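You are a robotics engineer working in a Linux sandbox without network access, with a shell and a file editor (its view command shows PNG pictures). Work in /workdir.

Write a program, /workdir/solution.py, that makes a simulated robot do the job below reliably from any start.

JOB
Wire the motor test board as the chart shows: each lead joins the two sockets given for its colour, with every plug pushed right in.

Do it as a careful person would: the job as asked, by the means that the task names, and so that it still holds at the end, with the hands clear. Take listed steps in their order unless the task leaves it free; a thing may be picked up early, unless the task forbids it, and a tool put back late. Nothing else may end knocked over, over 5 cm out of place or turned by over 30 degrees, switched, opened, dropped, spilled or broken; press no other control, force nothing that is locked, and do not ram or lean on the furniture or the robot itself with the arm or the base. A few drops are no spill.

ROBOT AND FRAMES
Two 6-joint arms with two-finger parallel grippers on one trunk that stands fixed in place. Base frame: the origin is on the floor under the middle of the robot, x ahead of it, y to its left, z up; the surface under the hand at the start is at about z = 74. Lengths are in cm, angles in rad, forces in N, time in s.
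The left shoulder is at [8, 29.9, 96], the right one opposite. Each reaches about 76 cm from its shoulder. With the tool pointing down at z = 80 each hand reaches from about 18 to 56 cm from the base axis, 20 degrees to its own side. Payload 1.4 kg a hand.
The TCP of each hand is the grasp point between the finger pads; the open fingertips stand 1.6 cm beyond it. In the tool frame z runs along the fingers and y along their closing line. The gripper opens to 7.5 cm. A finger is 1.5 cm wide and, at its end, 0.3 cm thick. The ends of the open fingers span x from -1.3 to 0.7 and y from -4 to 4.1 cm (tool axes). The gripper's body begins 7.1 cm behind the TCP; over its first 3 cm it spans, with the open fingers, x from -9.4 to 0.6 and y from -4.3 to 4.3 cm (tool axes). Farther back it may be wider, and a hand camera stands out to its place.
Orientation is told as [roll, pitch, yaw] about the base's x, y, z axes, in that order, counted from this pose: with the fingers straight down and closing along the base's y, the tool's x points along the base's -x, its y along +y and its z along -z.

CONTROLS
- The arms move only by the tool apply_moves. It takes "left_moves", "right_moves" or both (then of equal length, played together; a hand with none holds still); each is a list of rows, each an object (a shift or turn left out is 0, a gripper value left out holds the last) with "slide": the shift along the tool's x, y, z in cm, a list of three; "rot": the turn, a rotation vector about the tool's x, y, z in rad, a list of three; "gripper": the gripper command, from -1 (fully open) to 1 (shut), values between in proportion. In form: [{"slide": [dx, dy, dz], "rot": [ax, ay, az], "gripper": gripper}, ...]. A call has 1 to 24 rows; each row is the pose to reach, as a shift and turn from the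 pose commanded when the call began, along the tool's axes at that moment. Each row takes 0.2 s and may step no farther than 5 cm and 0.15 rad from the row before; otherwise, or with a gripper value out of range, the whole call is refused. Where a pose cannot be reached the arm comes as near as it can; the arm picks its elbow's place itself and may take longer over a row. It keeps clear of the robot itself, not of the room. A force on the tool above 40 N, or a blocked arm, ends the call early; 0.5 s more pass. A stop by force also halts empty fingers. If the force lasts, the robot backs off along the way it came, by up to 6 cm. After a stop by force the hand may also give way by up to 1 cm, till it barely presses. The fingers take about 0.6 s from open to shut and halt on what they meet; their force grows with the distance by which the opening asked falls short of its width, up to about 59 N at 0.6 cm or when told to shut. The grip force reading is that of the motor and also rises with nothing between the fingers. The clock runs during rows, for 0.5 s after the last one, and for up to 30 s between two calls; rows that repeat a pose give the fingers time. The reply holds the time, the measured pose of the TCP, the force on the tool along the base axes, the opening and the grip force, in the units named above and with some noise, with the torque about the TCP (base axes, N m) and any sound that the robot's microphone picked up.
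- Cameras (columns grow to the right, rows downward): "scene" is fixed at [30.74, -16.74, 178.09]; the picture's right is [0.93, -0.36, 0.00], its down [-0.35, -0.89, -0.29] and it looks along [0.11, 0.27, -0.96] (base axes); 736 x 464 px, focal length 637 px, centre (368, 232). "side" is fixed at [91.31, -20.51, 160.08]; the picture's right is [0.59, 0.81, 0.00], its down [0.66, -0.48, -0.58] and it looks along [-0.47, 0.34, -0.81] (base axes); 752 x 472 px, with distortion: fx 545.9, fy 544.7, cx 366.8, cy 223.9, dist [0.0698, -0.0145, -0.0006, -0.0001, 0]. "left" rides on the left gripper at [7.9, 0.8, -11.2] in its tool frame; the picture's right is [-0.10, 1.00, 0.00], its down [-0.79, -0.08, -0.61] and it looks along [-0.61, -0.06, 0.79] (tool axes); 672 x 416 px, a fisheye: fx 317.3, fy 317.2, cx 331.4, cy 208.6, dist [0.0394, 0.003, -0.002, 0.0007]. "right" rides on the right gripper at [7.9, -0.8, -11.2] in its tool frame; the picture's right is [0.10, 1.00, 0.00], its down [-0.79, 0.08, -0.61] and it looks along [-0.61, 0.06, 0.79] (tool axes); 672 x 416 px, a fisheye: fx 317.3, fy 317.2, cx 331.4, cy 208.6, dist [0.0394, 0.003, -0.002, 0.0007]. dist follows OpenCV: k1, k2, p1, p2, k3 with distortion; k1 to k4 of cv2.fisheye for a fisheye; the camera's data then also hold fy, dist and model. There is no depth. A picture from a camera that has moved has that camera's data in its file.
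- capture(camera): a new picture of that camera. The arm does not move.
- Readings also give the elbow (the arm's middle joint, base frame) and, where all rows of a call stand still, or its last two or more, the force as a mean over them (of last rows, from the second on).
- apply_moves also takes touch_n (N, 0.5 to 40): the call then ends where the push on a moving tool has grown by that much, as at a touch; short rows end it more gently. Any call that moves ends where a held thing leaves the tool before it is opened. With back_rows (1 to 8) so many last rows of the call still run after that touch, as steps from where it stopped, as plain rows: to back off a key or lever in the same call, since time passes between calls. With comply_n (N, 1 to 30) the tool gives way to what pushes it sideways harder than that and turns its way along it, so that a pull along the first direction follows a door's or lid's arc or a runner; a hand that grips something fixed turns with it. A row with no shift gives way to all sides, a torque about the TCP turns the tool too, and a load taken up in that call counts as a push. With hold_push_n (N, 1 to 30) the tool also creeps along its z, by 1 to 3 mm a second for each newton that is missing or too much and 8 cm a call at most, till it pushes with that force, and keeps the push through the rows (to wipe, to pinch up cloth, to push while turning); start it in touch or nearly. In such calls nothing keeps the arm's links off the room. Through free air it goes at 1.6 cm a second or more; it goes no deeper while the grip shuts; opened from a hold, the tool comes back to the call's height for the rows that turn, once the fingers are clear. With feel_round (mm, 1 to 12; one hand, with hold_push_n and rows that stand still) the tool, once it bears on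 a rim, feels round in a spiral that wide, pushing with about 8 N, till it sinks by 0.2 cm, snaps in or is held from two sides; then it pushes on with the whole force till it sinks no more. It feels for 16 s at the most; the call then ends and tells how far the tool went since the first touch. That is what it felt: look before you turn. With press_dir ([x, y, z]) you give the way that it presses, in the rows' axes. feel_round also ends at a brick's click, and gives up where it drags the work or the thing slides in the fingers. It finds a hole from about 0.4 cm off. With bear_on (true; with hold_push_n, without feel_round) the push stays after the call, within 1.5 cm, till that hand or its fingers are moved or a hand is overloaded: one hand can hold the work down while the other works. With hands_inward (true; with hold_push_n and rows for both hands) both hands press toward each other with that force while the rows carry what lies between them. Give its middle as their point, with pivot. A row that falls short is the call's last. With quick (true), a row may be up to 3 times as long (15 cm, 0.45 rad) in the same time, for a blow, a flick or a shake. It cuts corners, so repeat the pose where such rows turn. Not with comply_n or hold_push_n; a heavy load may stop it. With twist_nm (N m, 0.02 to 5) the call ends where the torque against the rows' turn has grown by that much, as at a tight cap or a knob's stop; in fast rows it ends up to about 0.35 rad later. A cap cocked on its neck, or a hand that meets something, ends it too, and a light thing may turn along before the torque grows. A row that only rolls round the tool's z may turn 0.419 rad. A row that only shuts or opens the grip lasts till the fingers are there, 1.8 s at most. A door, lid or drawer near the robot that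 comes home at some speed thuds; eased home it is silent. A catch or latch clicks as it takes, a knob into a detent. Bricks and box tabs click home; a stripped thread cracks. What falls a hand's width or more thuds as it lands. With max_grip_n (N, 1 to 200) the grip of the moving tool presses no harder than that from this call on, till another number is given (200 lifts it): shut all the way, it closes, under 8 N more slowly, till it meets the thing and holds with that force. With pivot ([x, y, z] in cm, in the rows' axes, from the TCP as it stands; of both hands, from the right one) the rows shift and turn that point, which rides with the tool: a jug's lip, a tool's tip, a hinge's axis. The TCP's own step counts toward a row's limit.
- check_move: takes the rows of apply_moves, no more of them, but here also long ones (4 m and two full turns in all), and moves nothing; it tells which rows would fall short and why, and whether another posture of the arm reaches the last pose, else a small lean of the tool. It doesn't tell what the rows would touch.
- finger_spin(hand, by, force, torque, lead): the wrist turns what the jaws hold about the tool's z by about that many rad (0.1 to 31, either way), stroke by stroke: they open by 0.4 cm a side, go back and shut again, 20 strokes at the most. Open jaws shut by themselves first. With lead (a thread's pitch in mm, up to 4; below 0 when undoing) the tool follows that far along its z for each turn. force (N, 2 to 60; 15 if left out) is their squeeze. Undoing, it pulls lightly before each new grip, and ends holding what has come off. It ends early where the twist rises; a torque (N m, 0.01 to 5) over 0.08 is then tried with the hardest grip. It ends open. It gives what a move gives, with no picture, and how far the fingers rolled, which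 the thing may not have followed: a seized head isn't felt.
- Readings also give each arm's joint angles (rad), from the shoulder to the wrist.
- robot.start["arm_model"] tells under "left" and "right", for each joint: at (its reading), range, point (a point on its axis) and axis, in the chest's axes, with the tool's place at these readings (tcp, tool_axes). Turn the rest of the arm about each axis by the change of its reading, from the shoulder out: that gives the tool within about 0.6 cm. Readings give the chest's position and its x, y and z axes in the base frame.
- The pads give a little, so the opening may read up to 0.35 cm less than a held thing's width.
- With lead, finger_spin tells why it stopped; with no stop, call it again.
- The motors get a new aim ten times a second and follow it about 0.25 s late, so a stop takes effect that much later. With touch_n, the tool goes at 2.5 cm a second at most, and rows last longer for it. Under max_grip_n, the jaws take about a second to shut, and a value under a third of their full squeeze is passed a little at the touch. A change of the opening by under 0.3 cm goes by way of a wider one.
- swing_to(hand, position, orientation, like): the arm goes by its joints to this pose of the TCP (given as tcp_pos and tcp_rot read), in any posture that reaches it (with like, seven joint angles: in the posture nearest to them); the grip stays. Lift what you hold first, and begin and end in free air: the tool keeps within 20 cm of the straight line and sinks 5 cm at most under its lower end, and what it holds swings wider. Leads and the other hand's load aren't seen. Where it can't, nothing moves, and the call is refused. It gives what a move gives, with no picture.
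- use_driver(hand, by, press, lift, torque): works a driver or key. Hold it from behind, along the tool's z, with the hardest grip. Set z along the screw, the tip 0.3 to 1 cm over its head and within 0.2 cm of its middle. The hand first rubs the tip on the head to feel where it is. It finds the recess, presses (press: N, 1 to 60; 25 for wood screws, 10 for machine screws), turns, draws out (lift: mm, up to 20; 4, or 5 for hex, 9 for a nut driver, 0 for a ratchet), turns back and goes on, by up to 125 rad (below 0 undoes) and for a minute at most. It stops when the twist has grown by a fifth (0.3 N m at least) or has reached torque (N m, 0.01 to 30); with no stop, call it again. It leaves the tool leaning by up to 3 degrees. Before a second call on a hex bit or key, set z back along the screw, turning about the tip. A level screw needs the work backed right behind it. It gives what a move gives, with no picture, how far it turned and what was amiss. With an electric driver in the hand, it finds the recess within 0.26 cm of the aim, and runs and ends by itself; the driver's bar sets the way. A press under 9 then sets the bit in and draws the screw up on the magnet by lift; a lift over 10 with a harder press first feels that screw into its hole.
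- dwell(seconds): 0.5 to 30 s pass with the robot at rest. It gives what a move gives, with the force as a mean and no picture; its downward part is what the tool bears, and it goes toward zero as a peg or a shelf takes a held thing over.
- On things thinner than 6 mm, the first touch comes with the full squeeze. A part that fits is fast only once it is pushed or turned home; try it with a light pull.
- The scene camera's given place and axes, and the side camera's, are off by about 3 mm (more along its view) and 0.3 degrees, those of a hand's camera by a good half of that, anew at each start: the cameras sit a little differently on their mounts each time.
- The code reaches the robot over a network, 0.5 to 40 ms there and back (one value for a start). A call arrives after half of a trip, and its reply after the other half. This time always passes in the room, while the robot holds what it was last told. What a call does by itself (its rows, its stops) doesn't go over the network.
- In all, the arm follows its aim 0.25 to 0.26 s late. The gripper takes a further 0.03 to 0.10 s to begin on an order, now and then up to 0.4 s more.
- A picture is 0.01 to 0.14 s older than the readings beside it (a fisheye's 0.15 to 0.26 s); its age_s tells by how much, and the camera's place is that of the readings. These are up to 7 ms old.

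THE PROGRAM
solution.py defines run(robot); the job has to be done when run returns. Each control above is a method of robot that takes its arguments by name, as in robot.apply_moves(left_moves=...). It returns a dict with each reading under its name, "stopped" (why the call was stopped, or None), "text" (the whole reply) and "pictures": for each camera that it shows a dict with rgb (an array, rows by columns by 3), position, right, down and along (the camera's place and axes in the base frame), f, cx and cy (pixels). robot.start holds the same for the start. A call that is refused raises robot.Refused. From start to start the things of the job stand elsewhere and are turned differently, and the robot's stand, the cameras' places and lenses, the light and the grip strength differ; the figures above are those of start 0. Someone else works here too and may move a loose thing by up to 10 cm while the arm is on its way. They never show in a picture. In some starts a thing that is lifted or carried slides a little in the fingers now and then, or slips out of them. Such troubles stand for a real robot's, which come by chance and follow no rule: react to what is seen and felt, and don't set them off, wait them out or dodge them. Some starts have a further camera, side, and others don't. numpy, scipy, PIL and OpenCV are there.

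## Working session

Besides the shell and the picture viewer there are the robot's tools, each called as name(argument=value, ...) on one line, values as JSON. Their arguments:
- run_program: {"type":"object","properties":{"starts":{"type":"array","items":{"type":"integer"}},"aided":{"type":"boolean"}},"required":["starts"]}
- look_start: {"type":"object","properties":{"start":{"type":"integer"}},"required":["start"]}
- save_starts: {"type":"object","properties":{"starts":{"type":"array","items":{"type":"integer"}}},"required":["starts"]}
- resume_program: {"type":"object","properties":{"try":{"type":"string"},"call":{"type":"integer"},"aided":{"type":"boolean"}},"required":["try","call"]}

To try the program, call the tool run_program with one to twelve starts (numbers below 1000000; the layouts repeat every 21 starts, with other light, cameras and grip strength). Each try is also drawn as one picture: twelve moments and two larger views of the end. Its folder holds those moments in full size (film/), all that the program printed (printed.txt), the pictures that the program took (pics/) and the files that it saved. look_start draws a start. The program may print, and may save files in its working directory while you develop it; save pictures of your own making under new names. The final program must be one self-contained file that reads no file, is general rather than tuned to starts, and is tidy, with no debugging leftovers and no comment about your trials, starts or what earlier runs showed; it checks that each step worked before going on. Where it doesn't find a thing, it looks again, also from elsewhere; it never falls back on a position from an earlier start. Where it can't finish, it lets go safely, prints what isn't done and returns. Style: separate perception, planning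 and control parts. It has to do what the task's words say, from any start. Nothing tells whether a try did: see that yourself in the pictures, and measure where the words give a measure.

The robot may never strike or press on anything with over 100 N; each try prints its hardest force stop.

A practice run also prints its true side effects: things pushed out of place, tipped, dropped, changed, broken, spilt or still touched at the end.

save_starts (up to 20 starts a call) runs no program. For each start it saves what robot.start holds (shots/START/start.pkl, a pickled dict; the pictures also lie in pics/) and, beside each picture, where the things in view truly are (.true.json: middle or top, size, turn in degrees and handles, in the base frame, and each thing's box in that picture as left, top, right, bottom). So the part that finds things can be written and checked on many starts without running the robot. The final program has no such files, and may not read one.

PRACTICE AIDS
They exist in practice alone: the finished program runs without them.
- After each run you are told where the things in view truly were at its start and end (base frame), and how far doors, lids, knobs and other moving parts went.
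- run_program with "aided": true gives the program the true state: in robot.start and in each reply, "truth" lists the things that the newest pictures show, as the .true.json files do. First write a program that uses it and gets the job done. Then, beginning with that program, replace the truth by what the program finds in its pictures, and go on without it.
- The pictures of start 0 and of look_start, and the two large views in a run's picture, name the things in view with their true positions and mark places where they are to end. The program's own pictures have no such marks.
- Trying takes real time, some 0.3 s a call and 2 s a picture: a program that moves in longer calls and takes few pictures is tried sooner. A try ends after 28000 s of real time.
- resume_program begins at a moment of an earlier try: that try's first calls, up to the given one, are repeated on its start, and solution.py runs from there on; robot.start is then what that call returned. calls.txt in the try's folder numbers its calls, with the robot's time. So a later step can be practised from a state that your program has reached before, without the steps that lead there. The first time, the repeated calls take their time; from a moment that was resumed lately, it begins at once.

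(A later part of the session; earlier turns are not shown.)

```bash
cd /workdir; cat src/60_skills.py src/70_job.py
```

```text
# ----------------------------------------------------------------------------------------------
# Control: what the hands can do with a plug
# ----------------------------------------------------------------------------------------------

HOME_FORCE, MOST_FORCE = 14.0, 20.0  # on a plug that has snapped in, and on one that hasn't
SKID = 0.1  # a pin that is set down skids this far away from its hand, as the wrist gives
# Where the pin is tried, ahead and aside; a camera is the less sure of how far off the socket is.
DIPS = sorted(itertools.product((0, -0.3, 0.3, 0.6, -0.6), (0, 0.22, -0.22)),
              key=lambda spot: np.hypot(spot[0], 1.5 * spot[1]))
CAUGHT_FORCE = 8.0  # more than the joints' friction shows in free air


class Skills:
    """Each of these checks its own result, and raises Trouble where that isn't right."""

    def __init__(self, rig, board_eye, board):
        self.rig, self.arms, self.board_eye = rig, rig.arms, board_eye
        self.lead_eye = LeadEye(board)
        self.planner = Planner(self.arms, board)
        self.yaws = {}  # the way the hand faced at each socket that it filled
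        self.in_socket = {}  # for a hand whose plug may stick in a socket, which one
        self.resting = {}  # for a hand whose plug is just off the bench, the pose that puts it down

    def look(self, hand):
        """A view from a hand, and whether the board in it told where that hand is."""
        arm, view = self.arms[hand], self.rig.hide_hands(self.rig.picture(hand), hand)
        of_board = view.at(view.pose)
        for plug in self.planner.plugs_at({hand: self.planner.here(hand) for hand in HANDS}):
            for corners in plug.corners():
                of_board.hide(corners, 1)
        for doubt in (1.2, 0.6, 3.0) if arm.calibration.latest else (3.0, 5.0):
            fixed = self.board_eye.fix(of_board, self.planner.board, doubt)
            if fixed:
                arm.calibration.add(arm.q, arm.read.twist_to(fixed.pose * arm.mount.inv()))
                view = view.at(fixed.pose)
                break
        note_look(self, hand, of_board.pose, fixed, doubt)  #DEV
        return view, fixed is not None

    def travel(self, goals, grips=None, stride=3.5):
        """Take the hands to their goals; if something holds one of them back, they return."""
        starts = {hand: self.planner.here(hand) for hand in goals}
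        ways = self.planner.journey(goals, stride) if all(goals.values()) else None
        if not ways:
            raise Trouble("there is no free way for the hands")
        self.rig.follow(ways, grips)
        note_travel(self)  #DEV
        pull = max(norm(arm.force) for arm in self.arms.values())
        if pull > CAUGHT_FORCE:
            self.rig.follow({hand: way[::-1] + [starts[hand]] for hand, way in ways.items()})
            raise Trouble(f"something held a hand back with {pull:.0f} N")
        for hand, arm in self.arms.items():
            if arm.held and arm.opening < 0.2:
                raise Trouble(f"the {hand} hand has lost the {arm.held.colour} plug")

    def survey(self, lean, out=0.0):
        """A look at the bench from both hands."""
        self.travel({hand: self.planner.survey(hand, lean, out) for hand in HANDS}, {hand: OPENING for hand in HANDS})
        return [self.look(hand) for hand in HANDS]

    def grasp_of(self, hand, plug, place):
        grasp, _ = self.planner.grasp(hand, plug, place)
        if not grasp:
            raise Trouble(f"the {hand} hand has no room to take the {plug.colour} plug")
        return grasp

    def come_over(self, hand, plug, place):
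        """Bring a hand over a lying plug; returns the plug as it is seen from there."""
        planner = self.planner
        for _ in range(4):
            grasp = self.grasp_of(hand, plug, place)
            low, *stops = (planner.stop(hand, grasp.pose(plug).shifted(rise * UP), opening=grasp.opening)
                           for rise in (0, *LOOK_RISES))
            stops = [stop for stop in stops if stop]
            for stop in stops:
                self.travel({hand: stop, OTHER[hand]: planner.make_way(OTHER[hand], [low, stops[0], stop])},
                            {hand: grasp.opening})
                view, fixed = self.look(hand)
                found = self.lead_eye.find_again(view, plug)
                if found and fixed:
                    break
            if not found:
                break
            before, plug = plug, found
            if norm(plug.centre - before.centre) < 1.5 and plug.axis @ before.axis > np.cos(14 * DEG):
                return plug
            if norm(plug.centre - before.centre) > 3.0 and not self.arms[OTHER[hand]].held:
                break
        raise Trouble(f"the {plug.colour} plug isn't where it was")

    def close_on(self, hand, plug, on_edge=False):
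        """Shut the fingers; they hold the plug if they stop at its width, or at its diagonal where it
        may lie on an edge."""
        arm = self.arms[hand]
        self.rig.grip(hand, 0)
        held = plug.seen_from(arm.pose)
        note("held", opening=arm.opening, centre=held.centre, axis=held.axis)  #DEV
        if 0.85 < arm.opening < (1.75 if on_edge else 1.35):
            arm.held = Plug(plug.colour, held.centre * (1, 0, 1), unit(held.axis * (1, 0, 1)))
        return arm.held

    def pick(self, hand, plug, place=None):
        """Take a plug from the bench, to put it in or to move it to a place."""
        arm, rig = self.arms[hand], self.rig
        for again in (False, True):
            plug = self.come_over(hand, plug, place)
            grasp = self.grasp_of(hand, plug, place)
            pose = grasp.pose(plug)
            rig.nudge(hand, pose.shifted(1.6 * UP), stride=2.0, opening=grasp.opening)
            rig.aim(hand, np.zeros(3), pose.p + 1.6 * UP, 0.15, 2)
            rig.aim(hand, np.zeros(3), pose.p, 0.12, 2)
            note("grasp", grasp=grasp, error=pose.twist_to(arm.pose))  #DEV
            if self.close_on(hand, plug, place or again and self.planner.elbow_room(plug) > 1.8):
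                self.resting[hand] = grasp.pose(place or plug)
                rig.shift(hand, 2.5 * UP - 0.7 * plug.axis)
                if arm.opening > 0.85:
                    return
                del self.resting[hand]
            print(f"The {hand} fingers closed to {arm.opening:.1f} cm, which isn't a plug's width.")
            self.release([hand], 3.0)
        raise Trouble(f"the {hand} hand got no hold of the {plug.colour} plug")

    def release(self, hands, rise):
        for hand in hands:
            self.arms[hand].held = None
        self.rig.play({}, {hand: OPENING for hand in hands}, rest=2)
        self.rig.play({hand: steps_between(self.arms[hand].command, self.arms[hand].command.shifted(rise * UP), 2.0)
                       for hand in hands})

    def set_down(self, hand):
        """Carry a plug that is just off the bench to its resting place, and let go."""
        pose = self.resting.pop(hand)
        over = self.planner.stop(hand, pose.shifted(2.5 * UP))
        try:
            self.travel({hand: over, OTHER[hand]: self.planner.make_way(OTHER[hand], [over])}, stride=2.0)
            self.rig.nudge(hand, pose.shifted(0.2 * UP))
        finally:
            self.release([hand], 5.0)

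    def measure(self, hand):
        """Find how the plug sits in the fingers, by the cameras of both hands."""
        arm = self.arms[hand]
        views = {camera: self.look(camera)[0] for camera in HANDS}
        views[hand].hidden = np.zeros_like(views[hand].hidden)
        views[OTHER[hand]] = self.rig.hide_hands(views[OTHER[hand]], OTHER[hand], 1)
        plug = fit_held(list(views.values()), arm.held, arm.pose, arm.opening)
        note_held(self, hand, plug, views)  #DEV
        if plug.score < 0.28:
            raise Trouble(f"the {plug.colour} plug can't be made out in the {hand} hand")
        arm.held = plug.seen_from(arm.pose)

    def approach(self, hand, held, index):
        approach = self.planner.approach(hand, held, index)
        if not approach:
            raise Trouble(f"the {hand} hand can't bring the {held.colour} plug to {SOCKET_NAMES[index]}")
        return approach

    def hover(self, hand, index):
        """Set the pin's tip a little over a socket, by eye."""
        arm, rig, socket, yaw = self.arms[hand], self.rig, self.planner.socket(index), self.yaws[index]
        over = socket - SKID * heading(yaw) + 0.7 * UP
        rig.nudge(hand, holding_pose(arm.held, socket + 2.0 * UP, yaw), stride=2.0, rest=2)
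        self.look(hand)
        rig.nudge(hand, holding_pose(arm.held, over, yaw))
        for _ in range(3):
            rig.aim(hand, arm.held.tip, over, 0.1, 3)
            self.look(hand)
            note_tip(self, hand, index)  #DEV
            if norm((arm.pose.out(arm.held.tip) - over)[:2]) < 0.2:
                break

    def depth(self, hand):
        """How deep the held pin is in its socket."""
        tip = self.arms[hand].held.tip
        return (self.planner.socket(self.in_socket[hand]) - self.arms[hand].pose_bearing(tip).out(tip))[2]

    def dip(self, hand, index, upright):
        """Lower the pin into the socket's mouth; where it meets the rim, lift it and try a little aside.
        Whether it went in."""
        arm, rig, tip = self.arms[hand], self.rig, self.arms[hand].held.tip
        self.in_socket[hand] = index
        for ahead, aside in DIPS:
            spot = self.planner.socket(index) + turn(self.yaws[index] * UP) @ (ahead - SKID, aside, 0.2)
            rig.aim(hand, tip, spot, 0.09, 4)
            note_tip(self, hand, index)  #DEV
            rig.shift(hand, -0.5 * UP, stride=0.3, rest=2)
            for _ in range(8):
                force, depth = arm.felt_at(tip)[2], self.depth(hand)
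                note_push(self, hand, index, upright, "")  #DEV
                if depth > 0.6:
                    return True
                if force > (3.0 if depth < 0.3 else 9.0):
                    break
                rig.drive(hand, tip, upright, -0.2, 0.7 + 0.08 * force)
            rig.push(hand, tip, np.r_[(0.35 + max(depth, 0)) * UP, 0, 0, 0], arm.felt_at(tip))
        return False

    def press(self, hand, upright):
        """Push the plug home by steps, upright and free of side load, and wiggle it if it sticks. Whether
        it snapped in."""
        arm, rig, tip = self.arms[hand], self.rig, self.arms[hand].held.tip
        heard, wiggled = "", False
        for _ in range(16):
            force = arm.felt_at(tip)[2]
            if force > (HOME_FORCE if "snap" in heard else MOST_FORCE):
                break
            if force > HOME_FORCE and not wiggled:
                heard, wiggled = heard + rig.wiggle(hand), True
            else:
                heard += rig.drive(hand, tip, upright, -0.2, 0.7 + 0.08 * force)
            note_push(self, hand, self.in_socket[hand], upright, heard)  #DEV
        rig.ease(hand, tip)
        note_push(self, hand, self.in_socket[hand], upright, heard)  #DEV
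        return "snap" in heard

    def pull(self, hand):
        """Draw the held plug straight out of its socket."""
        arm = self.arms[hand]
        upright, tip = arm.pose.R, arm.held.tip
        for _ in range(20):
            note_push(self, hand, self.in_socket[hand], upright, "")  #DEV
            if self.depth(hand) < -0.3:
                del self.in_socket[hand]
                return self.rig.shift(hand, 1.5 * UP)
            if arm.felt_at(tip)[2] < -MOST_FORCE:
                break
            self.rig.drive(hand, tip, upright, 0.35, 1.2)
        self.rig.ease(hand, tip)
        raise Trouble(f"the {arm.held.colour} plug doesn't come out of its socket")

    def leave(self, hand):
        """Let go of a plug that stands in a socket, and draw back."""
        arm, index = self.arms[hand], self.in_socket.pop(hand)
        self.planner.seated[index], arm.held = arm.held.colour, None
        self.rig.grip(hand, OPENING)
        self.rig.shift(hand, -7 * heading(self.yaws[index]) + 2 * UP, stride=2.0, rest=2)

    def plug_in(self, hand, index):
        """Put the held plug in a socket, right home, and let go."""
        arm, other = self.arms[hand], OTHER[hand]
        self.resting.clear()
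        for _ in range(3):
            approach = self.approach(hand, arm.held, index)
            if not self.arms[other].held:
                self.travel({other: approach.plugging[other]}, stride=2.5)
            self.travel(approach.measuring, stride=2.5)
            self.measure(hand)
            approach = self.approach(hand, arm.held, index)
            self.travel(approach.plugging, stride=2.5)
            self.yaws[index] = approach.yaw
            self.hover(hand, index)
            upright = arm.pose.R
            if self.dip(hand, index, upright) and self.press(hand, upright):
                self.leave(hand)
                note_seat(self, hand, index)  #DEV
                return
            print(f"The {arm.held.colour} plug didn't snap into {SOCKET_NAMES[index]}.")
            self.pull(hand)
        raise Trouble(f"the {arm.held.colour} plug won't go into {SOCKET_NAMES[index]}")

    def unplug(self, hand, index):
        """Take hold of a plug in a socket and draw it out."""
        arm, rig, planner = self.arms[hand], self.rig, self.planner
        plug, held = planner.standing(planner.seated[index], index), well_held(planner.seated[index])
        approach = self.approach(hand, held, index)
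        self.yaws[index] = approach.yaw
        self.travel(approach.plugging, {hand: OPENING}, stride=2.5)
        self.look(hand)
        pose, back = holding_pose(held, plug.tip + 0.15 * UP, self.yaws[index]), -heading(self.yaws[index])
        rig.nudge(hand, pose.shifted(3.5 * back + 1.0 * UP), stride=2.0, rest=2)
        self.look(hand)
        rig.nudge(hand, pose.shifted(2.0 * back + 0.2 * UP))
        rig.aim(hand, np.zeros(3), pose.p, 0.12, 3)
        if not self.close_on(hand, plug):
            rig.grip(hand, OPENING)
            rig.shift(hand, 7 * back + 2 * UP, stride=2.0)
            raise Trouble(f"the {hand} hand got no hold of the plug in {SOCKET_NAMES[index]}")
        self.in_socket[hand] = index
        del planner.seated[index]
        self.pull(hand)

    def lay_down(self):
        """Lay the lead that the hands hold on the bench, along the board, and let go."""
        planner = self.planner
        for hand in list(self.resting):
            self.set_down(hand)
        hands = [hand for hand in HANDS if self.arms[hand].held]
        if not hands:
            return
        for height in (8.0, 3.0, 0.6):
            goals = {hand: planner.laying(hand, height) for hand in hands}
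            if len(hands) == 1:
                goals[OTHER[hands[0]]] = planner.make_way(OTHER[hands[0]], goals.values())
            if all(goals.values()) or height < 1:
                self.travel(goals, stride=2.0)
        self.release(hands, 6.0)

    def let_go(self):
        self.rig.play({}, {hand: OPENING for hand in HANDS}, rest=2)
        for arm in self.arms.values():
            arm.held = None

    def draw_back(self):
        self.travel({hand: self.planner.survey(hand) for hand in HANDS})


# ----------------------------------------------------------------------------------------------
# The job
# ----------------------------------------------------------------------------------------------

SURVEY_LEANS = (-7 * DEG, 14 * DEG)
MOST_SETBACKS = 14


class Job:
    """Find the board, read the chart, and wire lead after lead till none is left."""

    def __init__(self, robot):
        self.rig = Rig(robot)
        self.arms = self.rig.arms
        self.fixed_cameras = [camera for camera in robot.start["pictures"] if camera not in HANDS]
        self.skills = self.planner = None
        self.chart = None  # for each colour its two sockets, the left one first
        self.setbacks = Counter()  # for each colour, in all
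        self.failures = Counter()  # and since that lead was last moved
        self.colour = None  # of the lead in work

    def find_board(self):
        """Find the board with the fixed cameras; the hands' cameras have to bear that out."""
        eye = BoardEye()
        views = [View(self.rig.robot.start["pictures"][camera]) for camera in self.fixed_cameras]
        for hand in HANDS:
            self.rig.anchor(hand)
        for attempt in range(4):
            self.skills = Skills(self.rig, eye, eye.agree(views))
            self.planner = self.skills.planner
            note("board", board=self.planner.board.p)  #DEV
            looks = self.skills.survey(SURVEY_LEANS[1], 5.0 * attempt)
            if any(placed for _, placed in looks):
                return
            views = [view for view, _ in looks] + [self.rig.picture(camera) for camera in self.fixed_cameras]
        raise Trouble("the board wasn't found")

    def chart_views(self):
        """Views of the chart, as they are needed: from the fixed cameras, then from the hands."""
        yield from map(self.rig.picture, self.fixed_cameras)
        for (aside, height), hand in itertools.product(((6, 24), (12, 20), (0, 28), (18, 26)), HANDS):
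            stop = self.planner.before_chart(hand, aside, height)
            way = stop and self.planner.make_way(OTHER[hand], [stop])
            if way:
                self.skills.travel({hand: stop, OTHER[hand]: way})
                yield self.skills.look(hand)[0]

    def read_chart(self):
        readings = (ChartEye().read(view, self.planner.board) for view in self.chart_views())
        self.chart = next(filter(None, readings), None)
        if not self.chart:
            raise Trouble("the chart couldn't be read")
        for colour, sockets in self.chart.items():
            print(f"Chart: {colour} joins", " and ".join(SOCKET_NAMES[index] for index in sockets))

    def unwired(self):
        seated = list(self.planner.seated.values()) if self.planner else []
        return [colour for colour in COLOURS if seated.count(colour) < 2]

    def check_sockets(self, looks):
        """Strike off the plugs whose sockets these looks show to be empty."""
        views = [view for view, placed in looks if placed]
        for index in self.skills.board_eye.empty_sockets(views, self.planner.board) & set(self.planner.seated):
            self.colour = self.planner.seated.pop(index)
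            raise Trouble(f"the {self.colour} plug is no longer in {SOCKET_NAMES[index]}")

    def find_leads(self):
        """Find the leads that are still to be wired; look from elsewhere while one is missing."""
        evidences = []
        for out in (0.0, 9.0, -4.0):
            for lean in SURVEY_LEANS:
                looks = self.skills.survey(lean, out)
                self.check_sockets(looks)
                evidences += [Evidence(view, 40) for view, _ in looks]
            leads = {colour: self.skills.lead_eye.find(evidences, colour) for colour in self.unwired()}
            if all(lead and len(lead.plugs) == 2 for lead in leads.values()):
                break
        self.planner.leads = {colour: lead for colour, lead in leads.items() if lead}

    def do_next(self):
        self.find_leads()
        step = self.planner.next_step(self.setbacks, self.failures)
        if not step:
            raise Trouble("no lead was found that a hand can take")
        note("next", picks={hand: plug.colour for hand, plug in step.picks.items()}, place=step.place and (step.place.centre, step.place.axis))  #DEV
        for hand, plug in step.picks.items():
            self.colour = plug.colour
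            self.skills.pick(hand, plug, step.place)
        if step.place:
            self.setbacks[self.colour] += 1
            self.failures[self.colour] = 0
            self.skills.lay_down()
        else:
            for hand, index in zip(HANDS, self.chart[self.colour]):
                self.skills.plug_in(hand, index)

    def clear_up(self):
        """After a setback: get the lead in work back on the bench, and both hands empty."""
        skills, seated = self.skills, self.planner.seated
        for hand, arm in self.arms.items():
            if arm.opening < 0.2 and hand in skills.in_socket:
                skills.leave(hand)
            elif arm.opening < 0.2:
                arm.held = None
                skills.resting.pop(hand, None)
            elif hand in skills.in_socket:
                skills.pull(hand)
        for colour in self.unwired():
            for hand, index in zip(HANDS, self.chart[colour]):
                if index in seated:
                    skills.unplug(hand, index)
        skills.lay_down()

    def wire_all(self):
        """It ends with the hands drawn back, on a look that shows no socket empty."""
        while sum(self.setbacks.values()) < MOST_SETBACKS:
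            checkpoint(self)  #DEV
            try:
                self.clear_up()
                if not self.unwired():
                    return self.check_sockets(self.skills.survey(SURVEY_LEANS[1]))
                self.do_next()
            except Trouble as trouble:
                print(f"Setback: {trouble}")
                note("TROUBLE", what=trouble)  #DEV
                self.setbacks[self.colour] += 1
                self.failures[self.colour] += 1
        raise Trouble("there were too many setbacks")

    def give_up(self):
        """Lay down what the hands hold, let go and draw back, as far as each of these can be done."""
        for step in (self.clear_up, self.skills.let_go, self.skills.draw_back) if self.chart else ():
            try:
                step()
            except Trouble as trouble:
                print(f"Setback: {trouble}")


def run(robot):
    job = Job(robot)
    try:
        job.find_board()
        job.read_chart()
        job.wire_all()
    except Trouble as trouble:
        print(f"Giving up: {trouble}")
        job.give_up()
    print(f"Not wired: {', '.join(job.unwired())}" if job.unwired() else "All five leads are wired.")
```

```bash
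cd /workdir; cat src/40_planning.py src/90_dev.py
```

```text
# ----------------------------------------------------------------------------------------------
# Planning: poses
# ----------------------------------------------------------------------------------------------

LEAN = 30 * DEG  # of the hand along a lying plug
GRIP_BACK, GRIP_RISE = 0.75, 1.1  # of the TCP, from the middle of the plug
OPENING = 2.5
LOOK_RISES = (4.5, 14.0)  # of the hand over its grasp, for a last look
STATION = np.array([-7.0, 0, 4.0])  # of the pin's tip from its socket, while the plug is measured
STATION_SPAN = 12.0  # farther to the side, a camera next to the plug sees too little of the board
HAND_GAP = 3.5


@dataclass(frozen=True)
class Grasp:
    """The hand leans back over the cable, with its camera on the side of the pin. It may be swung
    off the plug's line, heeled over to one side, opened less, or kept high enough to pass over
    another cable. A plug that is only moved may also be taken the other way round."""
    lean: float = LEAN
    swing: float = 0.0
    heel: float = 0.0
    narrow: bool = False
    high: bool = False
    backward: bool = False

    @property
    def can_plug_in(self):
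        return self.lean > 0.8 * LEAN and not self.backward

    @property
    def opening(self):
        return OPENING - 0.5 * self.narrow + 0.7 * abs(self.swing)

    @property
    def awkwardness(self):
        return ((self.swing / 0.4) ** 2 + (self.heel / 0.25) ** 2 + abs(self.lean - LEAN) / 0.15
                + 0.6 * self.narrow + 1.0 * self.high + 0.5 * self.backward)

    def pose(self, plug):
        way = -plug.axis if self.backward else plug.axis
        axis = turn(self.swing * UP) @ way
        up = turn(self.heel * axis) @ unit(UP - axis * axis[2])
        R = tool_axes(axis * np.sin(self.lean) - up * np.cos(self.lean), axis)
        pose = Pose(plug.centre - GRIP_BACK * self.lean / LEAN * way + GRIP_RISE * up, R)
        tips = pose.out([finger_points(self.opening, side)[:4] for side in (1, -1)])
        lowest = max(plug.centre[2] - BODY_WIDTH / 2 + 0.1, BENCH_Z + 0.5 * self.high)
        return pose.shifted(max(0.0, lowest - tips[..., 2].min()) * UP)

    def crowding(self, pose, balls):
        """How far any of these balls comes too near the space over which the fingers close."""
        x, y, z = pose.into(balls[:, :3]).T
        low, high, thick = (np.interp(z, FINGER_CUTS[::-1, 0], FINGER_CUTS[::-1, k]) for k in (1, 2, 3))
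        outside = np.c_[z - FINGER_CUTS[0, 0], 0.75 * (low - x), x - high, np.abs(y) - self.opening / 2 - thick]
        return (balls[:, 3] + 0.12 - norm(np.maximum(outside, 0))).max(initial=0.0)


GRASPS = sorted((Grasp(lean * DEG, swing * DEG, heel * DEG, *flags) for lean, swing, heel, *flags in itertools.product(
    (30, 26, 10), (0, 10, -10, 20, -20, 30, -30), (0, 8, -8, 16, -16, 24, -24), *[(False, True)] * 3)),
    key=lambda grasp: grasp.awkwardness)


def well_held(colour):
    """A plug as the plainest grasp holds it, in the tool frame."""
    plug = Plug(colour, LYING_Z * UP, AHEAD)
    return plug.seen_from(Grasp().pose(plug))


def holding_pose(held, tip, yaw, dip=np.pi / 2):
    """The tool's pose in which the held plug has its tip at a point and dips under the level by this
    much, while the hand's camera faces this way."""
    axis = -heading(yaw) * np.cos(dip) - UP * np.sin(dip)
    R = tool_axes(axis, heading(yaw + np.pi / 2)) @ tool_axes(held.axis, LEFT).T
    return Pose(tip - R @ held.tip, R)


def look_pose(eye, target, above, aside=0.0):
    """The tool's pose with its camera at a point, seeing the target this far above the middle of its
    picture, and turned this far to the left of it."""
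    sight = unit(target - eye)
    ahead = turn(aside * UP) @ unit(sight * (1, 1, 0))
    lean = CAMERA_DIP + above - np.arcsin(-sight[2])
    R = tool_axes(ahead * np.sin(lean) - UP * np.cos(lean), -ahead * np.cos(lean) - UP * np.sin(lean))
    return Pose(eye - R @ CAMERA_IN_TOOL, R)


def cable_needed(a, b):
    """About how much cable it takes to join two plugs without a sharp bend."""
    return norm((a.tail - 2.0 * a.axis) - (b.tail - 2.0 * b.axis)) + 4.0


@dataclass
class Step:
    """Which hand takes which plug next: both of a lead, to wire it; or one, to move it to a place."""
    picks: dict
    place: Plug = None


@dataclass
class Approach:
    """How a plug is brought to a socket: the way its hand faces, and the stops of both hands while it
    is measured and while it is put in."""
    yaw: float
    measuring: dict
    plugging: dict


@dataclass
class Stop:
    """A true pose of a tool, and the joints' readings there."""
    pose: Pose
    q: np.ndarray

    def towards(self, other, part):
        return Stop(self.pose.moved(part * self.pose.twist_to(other.pose)), self.q + part * (other.q - self.q))


def paced(ways, stride, swing=0.125):
    """Ways of equal length in steps of at most a stride, a swing and a joint's pace; gentle at the
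    ends."""
    def effort(a, b):
        twist = a.pose.twist_to(b.pose)
        return max(norm(twist[:3]) / stride, norm(twist[3:]) / swing, np.abs(a.q - b.q).max() / 0.2, 1e-6)
    total = np.r_[0, np.cumsum(np.max([list(map(effort, way, way[1:])) for way in ways.values()], axis=0))]
    steps = np.r_[0.5, np.ones(int(total[-1])), 0.5]
    marks = np.interp(np.cumsum(steps)[:-1] / steps.sum() * total[-1], total, np.arange(len(total)))
    return {hand: [way[int(at)].towards(way[int(at) + 1], at % 1) for at in marks] + way[-1:]
            for hand, way in ways.items()}


# ----------------------------------------------------------------------------------------------
# Planning: room, routes and the order of the work
# ----------------------------------------------------------------------------------------------

class Planner:
    """Knows the board and what stands in it, and plans for both arms."""

    def __init__(self, arms, board):
        self.arms, self.board = arms, board
        self.seated = {}  # the colour in each filled socket
        self.leads = {}  # those last seen on the bench, by colour

    @property
    def yaw(self):
        return turn_of(self.board.R)[2]

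    def socket(self, index):
        return self.board.out(SOCKETS[index])

    def standing(self, colour, index):
        """A plug as it stands in a socket."""
        return Plug(colour, self.socket(index) + BODY_LENGTH / 2 * UP, -UP)

    def room(self, pose, opening, held=None):
        """The least distance of a hand and its plug from the board, the plugs in it and the bench."""
        points = pose.out(np.vstack([hand_points(opening)] + ([held.tip] if held else [])))
        solids = BOARD_SOLIDS + tuple((SOCKETS[i] - (0.8, 0.8, 0), SOCKETS[i] + (0.8, 0.8, 5)) for i in self.seated)
        low, high = np.array(solids).transpose(1, 0, 2)
        fingertips = norm(points - pose.p) < 4.5
        return min(box_distance(self.board.into(points)[:, None], low, high).min(),
                   (points[:, 2] - BENCH_Z + 2.0 * fingertips).min())

    def stop(self, hand, pose, margin=0.05, opening=OPENING):
        """The stop at a pose, or None if that is out of reach."""
        arm = self.arms[hand]
        q = arm.chain.posture(pose, 0.0)
        if q is None:
            return None
        q, miss = arm.chain.inverse(arm.as_read(pose, q), q, margin)
        return Stop(pose, q) if miss < 0.05 and arm.chain.from_body(q, opening) > 0.5 else None

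    def here(self, hand):
        return Stop(self.arms[hand].pose, self.arms[hand].q)

    def apart(self, stops):
        """The gap between the two arms."""
        (a, ra), (b, rb) = (self.arms[hand].chain.skeleton(stops[hand].q) for hand in HANDS)
        return (norm(a[:, None] - b) - ra[:, None] - rb).min()

    def clear_of(self, hand, stop, others, gap=HAND_GAP):
        return all(self.apart({hand: stop, OTHER[hand]: other}) > gap for other in others if other)

    def plugs_at(self, stops):
        """The plugs that the hands hold at these stops, then those in the sockets."""
        return ([arm.held.carried_by(stops[hand].pose) for hand, arm in self.arms.items() if arm.held]
                + [self.standing(colour, index) for index, colour in self.seated.items()])

    def cable_used(self, stops):
        """The most cable that a held plug needs to the other end of its lead, where that is fast."""
        plugs = self.plugs_at(stops)
        return max((cable_needed(a, b) for a in plugs[:len(plugs) - len(self.seated)] for b in plugs
                    if a is not b and a.colour == b.colour), default=0.0)

    def route(self, hand, goal, bulge):
        """Stops on a way that keeps clear of the board and the robot. The TCP goes straight, or over a hump, while
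        the tool turns as the joints would; the way may bulge to the hand's own side."""
        arm, start, best = self.arms[hand], self.here(hand), None
        opening = min(arm.opening, OPENING + 0.5)

        def room(stop):
            return self.room(stop.pose, opening, arm.held)
        need = min(2.0, room(start), room(goal)) - 0.2
        s = np.linspace(0, 1, 25)
        joints = start.q + s[:, None] * (goal.q - start.q)
        first, last = (turn_of(stop.pose.R @ arm.chain.forward(stop.q).R.T) for stop in (start, goal))
        turns = [turn(first + t * (last - first)) @ arm.chain.forward(q).R for t, q in zip(s, joints)]
        for hump in (0, 3 * UP, 3 * UP + 3 * AHEAD, 6 * UP - 2 * AHEAD, 6 * UP + 6 * AHEAD, 10 * UP - 4 * AHEAD,
                     12 * UP + 4 * AHEAD):
            line = (start.pose.p + s[:, None] * (goal.pose.p - start.pose.p)
                    + np.sin(np.pi * s)[:, None] * (hump + bulge * SIDE[hand] * LEFT))
            stops = []
            for p, R, q in zip(line, turns, joints):
                q, miss = arm.chain.inverse(arm.as_read(Pose(p, R), q), q, 0.04)
                stops.append(Stop(Pose(p, R) if miss < 0.05 else arm.as_true(arm.chain.forward(q), q), q))
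            stops[0], stops[-1] = start, goal
            least = min(*map(room, stops), *(need + 2 * (arm.chain.from_body(stop.q, opening) - 0.2)
                                             for stop in stops[2:-2]))
            if best is None or least > best[0]:
                best = least, stops
            if least >= need:
                break
        return best[1]

    def journey(self, goals, stride):
        """For each hand, a stop a row to its goal. They go round or wait for each other, to keep the
        arms apart and the cable slack. None if that can't be had."""
        starts = {hand: self.here(hand) for hand in HANDS}
        ends = (starts, {**starts, **goals})
        gap = min(HAND_GAP, *map(self.apart, ends)) - 1.0
        cable = max(CABLE_LENGTH - 1.0, *map(self.cable_used, ends)) + 0.5
        for bulge in (0, 2.5, 5, 8):
            routes = {hand: self.route(hand, goals[hand], bulge) if hand in goals else [starts[hand]] * 25
                      for hand in HANDS}
            for wait, late in ((0, None), *itertools.product((5, 12, 24), HANDS)):
                ways = {hand: route[:1] * wait + route if hand == late else route + route[-1:] * wait
                        for hand, route in routes.items()}
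                moments = (dict(zip(ways, stops)) for stops in zip(*ways.values()))
                if all(self.apart(stops) >= gap and self.cable_used(stops) <= cable for stops in moments):
                    return paced({hand: ways[hand] for hand in goals}, stride)
        return None

    def survey(self, hand, lean=0.0, out=0.0):
        """High over the leads, looking at them and at the board; farther back as the hand leans."""
        for back, height in itertools.product((29, 27, 25, 22, 19), (33, 30, 27)):
            eye = self.board.out((-back, SIDE[hand] * (15 + out), height))
            stop = self.stop(hand, look_pose(eye, eye + self.board.R @ (1, 0, -1), 45 * DEG - CAMERA_DIP + lean))
            if stop:
                return stop
        return self.aside(hand)

    def before_chart(self, hand, aside, height):
        """Over the board, with the chart's diagram in clear view."""
        poses = (look_pose(self.board.out((-back, SIDE[hand] * aside, height)), self.board.out(ChartEye.MIDDLE), 19 * DEG)
                 for back in (10, 14, 18))
        return next(filter(None, (self.stop(hand, pose) for pose in poses)), None)

    def aside(self, hand):
        return self.stop(hand, Pose((33, SIDE[hand] * 40, 97), TOOL_DOWN))

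    def watch(self, hand, target, holder, distances):
        """From beside a held plug, clear of the stops of the arm that holds it."""
        for distance, rise, swing in itertools.product(distances, (28, 20, 36), (0, 10, 20, 30)):
            way = turn(SIDE[hand] * swing * DEG * UP) @ self.board.R @ (SIDE[hand] * LEFT)
            eye = target + distance * (way * np.cos(rise * DEG) + UP * np.sin(rise * DEG))
            stop = self.stop(hand, look_pose(eye, target, 10 * DEG, -SIDE[hand] * 18 * DEG))
            if (stop and self.room(stop.pose, OPENING, self.arms[hand].held) > 2.0 and self.clear_of(hand, stop, holder)
                    and all(self.cable_used({hand: stop, OTHER[hand]: other}) < CABLE_LENGTH - 2 for other in holder)):
                return stop
        return None

    def approach(self, hand, held, index):
        """The approach to a socket, or None. The other hand stands off after the measuring, so that the
        cable spans a wide arch and not a loop that may fall over a hand."""
        other, socket = OTHER[hand], self.socket(index)
        station = self.board.out(np.clip(SOCKETS[index], -STATION_SPAN, STATION_SPAN) + STATION)
        front = socket + self.board.R @ (STATION + 2 * AHEAD)
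        for yaw in self.yaw - SIDE[hand] * np.array([0, 10, -10, 20, 30, 40]) * DEG:
            shown, before = (self.stop(hand, holding_pose(held, tip, yaw)) for tip in (station, front))
            home = self.stop(hand, holding_pose(held, socket - PIN_LENGTH * UP, yaw), 0.2)
            if shown and before and home and self.room(home.pose, OPENING) > 0:
                near = self.watch(other, station, [shown], (26, 28, 30, 33))
                far = self.watch(other, front - 3 * AHEAD, [before, home], (35, 32, 29))
                if near and far:
                    return Approach(yaw, {hand: shown, other: near}, {hand: before, other: far})
        return None

    def others(self, colour):
        """Balls that fill the other leads on the bench."""
        return np.vstack([np.zeros((0, 4))] + [lead.balls() for name, lead in self.leads.items() if name != colour])

    def elbow_room(self, plug):
        """How far a lying plug is from the other leads."""
        balls = self.others(plug.colour)
        return (norm(balls[:, :3] - plug.centre) - balls[:, 3]).min(initial=np.inf)

    def grasp(self, hand, plug, place=None, most=np.inf):
        """The best grasp that has room and is in reach, and what speaks against it; or None. It has to
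        serve for setting the plug down at the place, or without one for putting it in."""
        balls, best, least, in_reach = self.others(plug.colour), None, most, {}
        for grasp in itertools.takewhile(lambda grasp: grasp.awkwardness < least, GRASPS):
            key = (grasp.lean, grasp.swing, grasp.heel, grasp.backward)
            if not (place or grasp.can_plug_in) or not in_reach.get(key, True):
                continue
            poses = [grasp.pose(where) for where in (plug, place) if where]
            room = min(self.room(pose, grasp.opening) for pose in poses)
            cost = grasp.awkwardness + 5 * max(0, 0.6 - room) + 8 * grasp.crowding(poses[0], balls)
            if room > -0.1 and cost < least:
                if key not in in_reach:
                    in_reach[key] = all(self.stop(hand, pose.shifted(rise * UP), opening=grasp.opening)
                                        for pose in poses for rise in (0, LOOK_RISES[0]))
                if in_reach[key]:
                    best, least = grasp, cost
        return best, least if best else np.inf

    def lanes(self, hand, colour):
        """Places for a plug on a hand's side of the bench, pointing outward; the freest first."""
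        places = (Plug(colour, self.board.out((-back, SIDE[hand] * 18, BODY_WIDTH / 2 - PANEL_HEIGHT)),
                       self.board.R @ (SIDE[hand] * LEFT)) for back in (18, 15, 21, 12))
        return sorted(places, key=lambda place: -min(self.elbow_room(place), 2.5))

    def dragging(self, hand, other):
        """A place for a plug from which its cable draws the other one away from the robot."""
        lane = max(self.lanes(hand, other.colour), key=lambda place: min(place.centre[0], other.centre[0] + 12))
        axis = unit((lane.centre - other.centre) * (1, 1, 0))
        places = (Plug(other.colour, other.centre + (CABLE_LENGTH + more) * axis, axis) for more in (17, 14, 11, 8))
        return next((place for place in places if abs(self.board.into(place.centre)[1]) < 26), lane)

    def moves(self, lead, covered, costs):
        """Plugs of a lead, places for them and what speaks against these. One that is woven in with
        others has an end lifted over them. One that lies free is laid straight, its worse end first, or
        dragged by the other end if that can't be taken."""
        for end, plug in enumerate(lead.plugs):
            if covered:
                place = lead.uncrossed(end, self.leads.values())
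                if place:
                    yield plug, place, 0.5 * norm(place.centre - plug.centre)
                continue
            side = HANDS[end] if len(lead.plugs) == 2 else HANDS[int(self.board.into(plug.centre)[1] > 0)]
            place = next(place for place in self.lanes(side, plug.colour) if norm(place.centre - plug.centre) > 2.5)
            if costs[end] < max(costs) == np.inf:
                place = self.dragging(side, lead.plugs[1 - end])
            for swing in (0, 1, -1, 2, -2):
                yield (plug, Plug(plug.colour, place.centre, turn(swing * 45 * DEG * UP) @ place.axis),
                       3 * abs(swing) + 10 * (costs[end] < max(costs)))

    def next_step(self, setbacks, failures):
        """Wire a lead that lies free, the nearer to the board the better. Where there is none, or it has
        failed again and again as it lies, move a plug. None if nothing can be done."""
        best, least, moves = None, np.inf, []
        for colour, lead in self.leads.items():
            covered = any(lead.lies_under(other) for other in self.leads.values() if other is not lead)
            late = 3.0 * setbacks[colour] - 0.5 * self.board.into(lead.line)[:, 0].mean()
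            picks = dict(zip(HANDS, lead.plugs))
            costs = [self.grasp(*pick)[1] for pick in picks.items()] if len(picks) == 2 else [np.inf]
            cost = late + 45 * covered + 14 * failures[colour] + sum(costs)
            if cost < least:
                best, least = Step(picks), cost
            moves += [(late + 25 + cost, plug, place) for plug, place, cost in self.moves(lead, covered, costs)]
        for cost, plug, place in sorted(moves, key=lambda move: move[0]):
            for hand in sorted(HANDS, key=lambda hand: -SIDE[hand] * place.centre[1]):
                grasp, against = self.grasp(hand, plug, place, min(least - cost, 12))
                if grasp:
                    best, least = Step({hand: plug}, place), cost + against
        return best

    def laying(self, hand, height):
        """With the held plug's tip this high over the bench before the board, pointing outward."""
        held = self.arms[hand].held
        for place, swing, dip in itertools.product(self.lanes(hand, held.colour), (90, 75, 105), (30, 45)):
            pose = holding_pose(held, np.r_[place.tip[:2], BENCH_Z + height], self.yaw - SIDE[hand] * swing * DEG, dip * DEG)
            stop = self.stop(hand, pose)
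            if stop and self.room(pose, OPENING, held) > 0.2 and self.stop(hand, pose.shifted((0.6 - height) * UP)):
                return stop
        return None

    def make_way(self, hand, others):
        """A stop clear of these stops of the other arm. A hand with a plug tips outward with it."""
        arm = self.arms[hand]
        if arm.held:
            plug = arm.held.carried_by(arm.pose)
            yaw = np.arctan2(-arm.pose.R[0, 1], arm.pose.R[1, 1])
            options = (self.stop(hand, holding_pose(
                arm.held, np.r_[plug.tip[:2], BENCH_Z + 2.5] + inward * dip * heading(yaw) - back * AHEAD, yaw, dip))
                for inward, dip, back in itertools.product((2.5, -6), np.array([35, 50, 65]) * DEG, (0, 3, -3, -6)))
        else:
            options = (self.survey(hand, out=out) for out in (0, 8, 16, 24))
        if self.clear_of(hand, self.here(hand), others, 5.0 if arm.held and plug.axis[2] > -0.3 else HAND_GAP):
            return self.here(hand)
        return next((stop for stop in options if stop and self.room(stop.pose, OPENING, arm.held) > 1.0
                     and self.clear_of(hand, stop, others)), None)


# ---- development layer
import os, pickle, time, traceback, glob, json
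np.set_printoptions(precision=2, suppress=True, linewidth=200)
class D:
    calls = 0; truth = []; t = 0; log = []; t0 = time.time(); pic = {}; robot = None
class Spy:
    def __init__(s, robot): s.r = robot; s.start = robot.start; s.Refused = robot.Refused; D.truth = robot.start.get('truth', [])
    def __getattr__(s, name):
        def f(**kw):
            r = getattr(s.r, name)(**kw); D.calls += 1; D.t = r.get('time', D.t); D.truth = r.get('truth', D.truth)
            if name == 'capture': D.pic[kw['camera']] = D.calls
            extra = [l for l in r['text'].split('\n') if l and not l.startswith(('left_', 'right_', 'time', 'chest', 'left joints a', 'right joints a', 'taken', 'heard: snap', 'stops so far'))]
            if name != 'capture' and (extra or r.get('stopped')): print('   !', D.calls, name, r.get('stopped'), extra, file=LOGF)
            D.log.append(('call', D.calls, name, kw, {k: v for k, v in r.items() if k not in ('pictures', 'text')}))
            return r
        return f
def fmt(v):
    if isinstance(v, Grasp): return str(np.degrees([v.lean, v.swing, v.heel]).round().astype(int)) + 'N' * v.narrow + 'H' * v.high + 'B' * v.backward
    return str(np.round(v, 2)) if isinstance(v, (np.ndarray, float)) else str(v)
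LOGF = open('notes.txt', 'a', buffering=1) if os.path.basename(os.getcwd())[:3].isdigit() else None
def note(kind, **kw):
    print(f'[{D.calls} t{D.t:.0f} r{time.time()-D.t0:.0f}]', kind, *[f'{k}={fmt(v)}' for k, v in kw.items()], file=LOGF)
def true_plug(colour, near):
    ts = [t for t in D.truth if t['name'] == colour + ' plug']
    return min(ts, key=lambda t: norm(np.array(t['centre']) - near)) if ts else None
def note_look(job, hand, view, fixed, doubt):
    arm = job.arms[hand]; v = fixed.pose if fixed else view
    D.log.append(('look', D.calls, hand, (v.p, v.R), fixed is not None, {h: (a.pose.p, a.pose.R, a.opening, a.held and (a.held.colour, a.held.centre, a.held.axis), a.q, a.read.p, a.read.R) for h, a in job.arms.items()}, dict(job.planner.seated), (job.planner.board.p, job.planner.board.R), D.truth))
    if fixed:
        tw = (view * arm.mount.inv()).twist_to(fixed.pose * arm.mount.inv())
        if norm(tw[:3]) > 0.4 or fixed.dev[2].sum() < 10: note('look ' + hand, doubt=doubt, n=int(fixed.dev[2].sum()), d=tw[:3], a=np.degrees(tw[3:]))
    else: note('look ' + hand + ' NOFIX')
def note_plugs(kind, plugs):
    out = []
    for p in plugs:
        t = true_plug(p.colour, p.centre)
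        if p.score > 0.25: out.append(f"{p.centre.round(1)}h{np.degrees(np.arctan2(p.axis[1], p.axis[0])):.0f} s{p.score:.2f}" + (f" e{(p.centre + .4 * p.axis - t['centre']).round(1)}" if t else ''))
    note(kind + ' ' + (plugs[0].colour if plugs else '-') + ' ' + ' | '.join(out))
def note_held(job, hand, plug, views):
    arm = job.arms[hand]; h = plug.seen_from(arm.pose); t = true_plug(plug.colour, plug.centre)
    D.log.append(('held', D.calls, hand, dict(D.pic), (h.centre, h.axis)))
    note('inhand ' + hand, s=plug.score, parts=plug.parts, dtip=h.tip - arm.held.tip, tip=h.tip, pitch=float(np.degrees(np.arctan2(h.axis[2], h.axis[0]))), tilt=float(np.degrees(np.arccos(-plug.axis[2]))), truth=t and (plug.centre + .4 * plug.axis - t['centre'], t['tilt']))
def note_tip(job, hand, index):
    arm = job.arms[hand]; s = job.planner.socket(index); col = arm.held.colour if arm.held else job.planner.seated.get(index); t = col and true_plug(col, s)
    note(f'tip {index}', est=arm.pose.out(arm.held.tip) - s if arm.held else None, truth=t and (t['centre'], t['tilt']))
def note_push(job, hand, index, upright, heard):
    arm = job.arms[hand]; s = job.planner.socket(index); t = true_plug(arm.held.colour, s); tip = arm.held.tip; pose = arm.pose_bearing(tip)
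    note('push', F=arm.force.round(1), felt=arm.felt_at(tip).round(1), tip=pose.out(tip) - s, rot=np.degrees(turn_of(pose.R @ upright.T)).round(1), heard=heard, truth=t and (t['centre'], t['tilt']))
def note_seat(job, hand, index):
    t = true_plug(job.planner.seated[index], job.planner.socket(index)); note(f'SEAT {index} {job.planner.seated[index]}', truth=t and (t['centre'], t['tilt']))
def opt(name, default=None):
    return json.load(open('/workdir/opt.json')).get(name, default)
def note_travel(job):
    f = [float(norm(a.force)) for a in job.arms.values()]
    if max(f) > 4: note('travel force', f=np.array(f))
    if opt('film') and any(a.held for a in job.arms.values()):
        cv2.imwrite(f'f{D.calls:04d}.png', job.rig.picture(opt('film')).rgb[..., ::-1])
    if D.t > opt('limit', 900): raise KeyError('dev time limit')
def checkpoint(job):
    robot = job.rig.robot; job.rig.robot = None; s = job.skills; eyes = s.board_eye, s.lead_eye; s.board_eye = s.lead_eye = None
    import cloudless
    cloudless.dump((D.calls, D.t, job), f'ck_{D.calls}.pkl')
    job.rig.robot = robot; s.board_eye, s.lead_eye = eyes; note('checkpoint'); save_log()
def save_log(): pickle.dump(D.log, open('log.pkl', 'wb'))
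_run = run
def run(robot):
    import sys; sys.path.insert(0, '/workdir'); import cloudless
    spy = Spy(robot)
    try:
        if robot.start.get('time', 1) > 0 or 'time' not in robot.start:
            D.calls, D.t, job = cloudless.load(open('/workdir/resume.txt').read().strip(), globals())
            job.rig.robot = spy; job.skills.board_eye, job.skills.lead_eye = BoardEye(), LeadEye(job.planner.board); job.wire_all()
        elif os.path.exists('/workdir/mode.txt'): exec(open('/workdir/mode.txt').read(), dict(globals(), spy=spy))
        else: _run(spy)
    except Exception: traceback.print_exc(file=sys.stdout)
    finally: note('end'); save_log()
```

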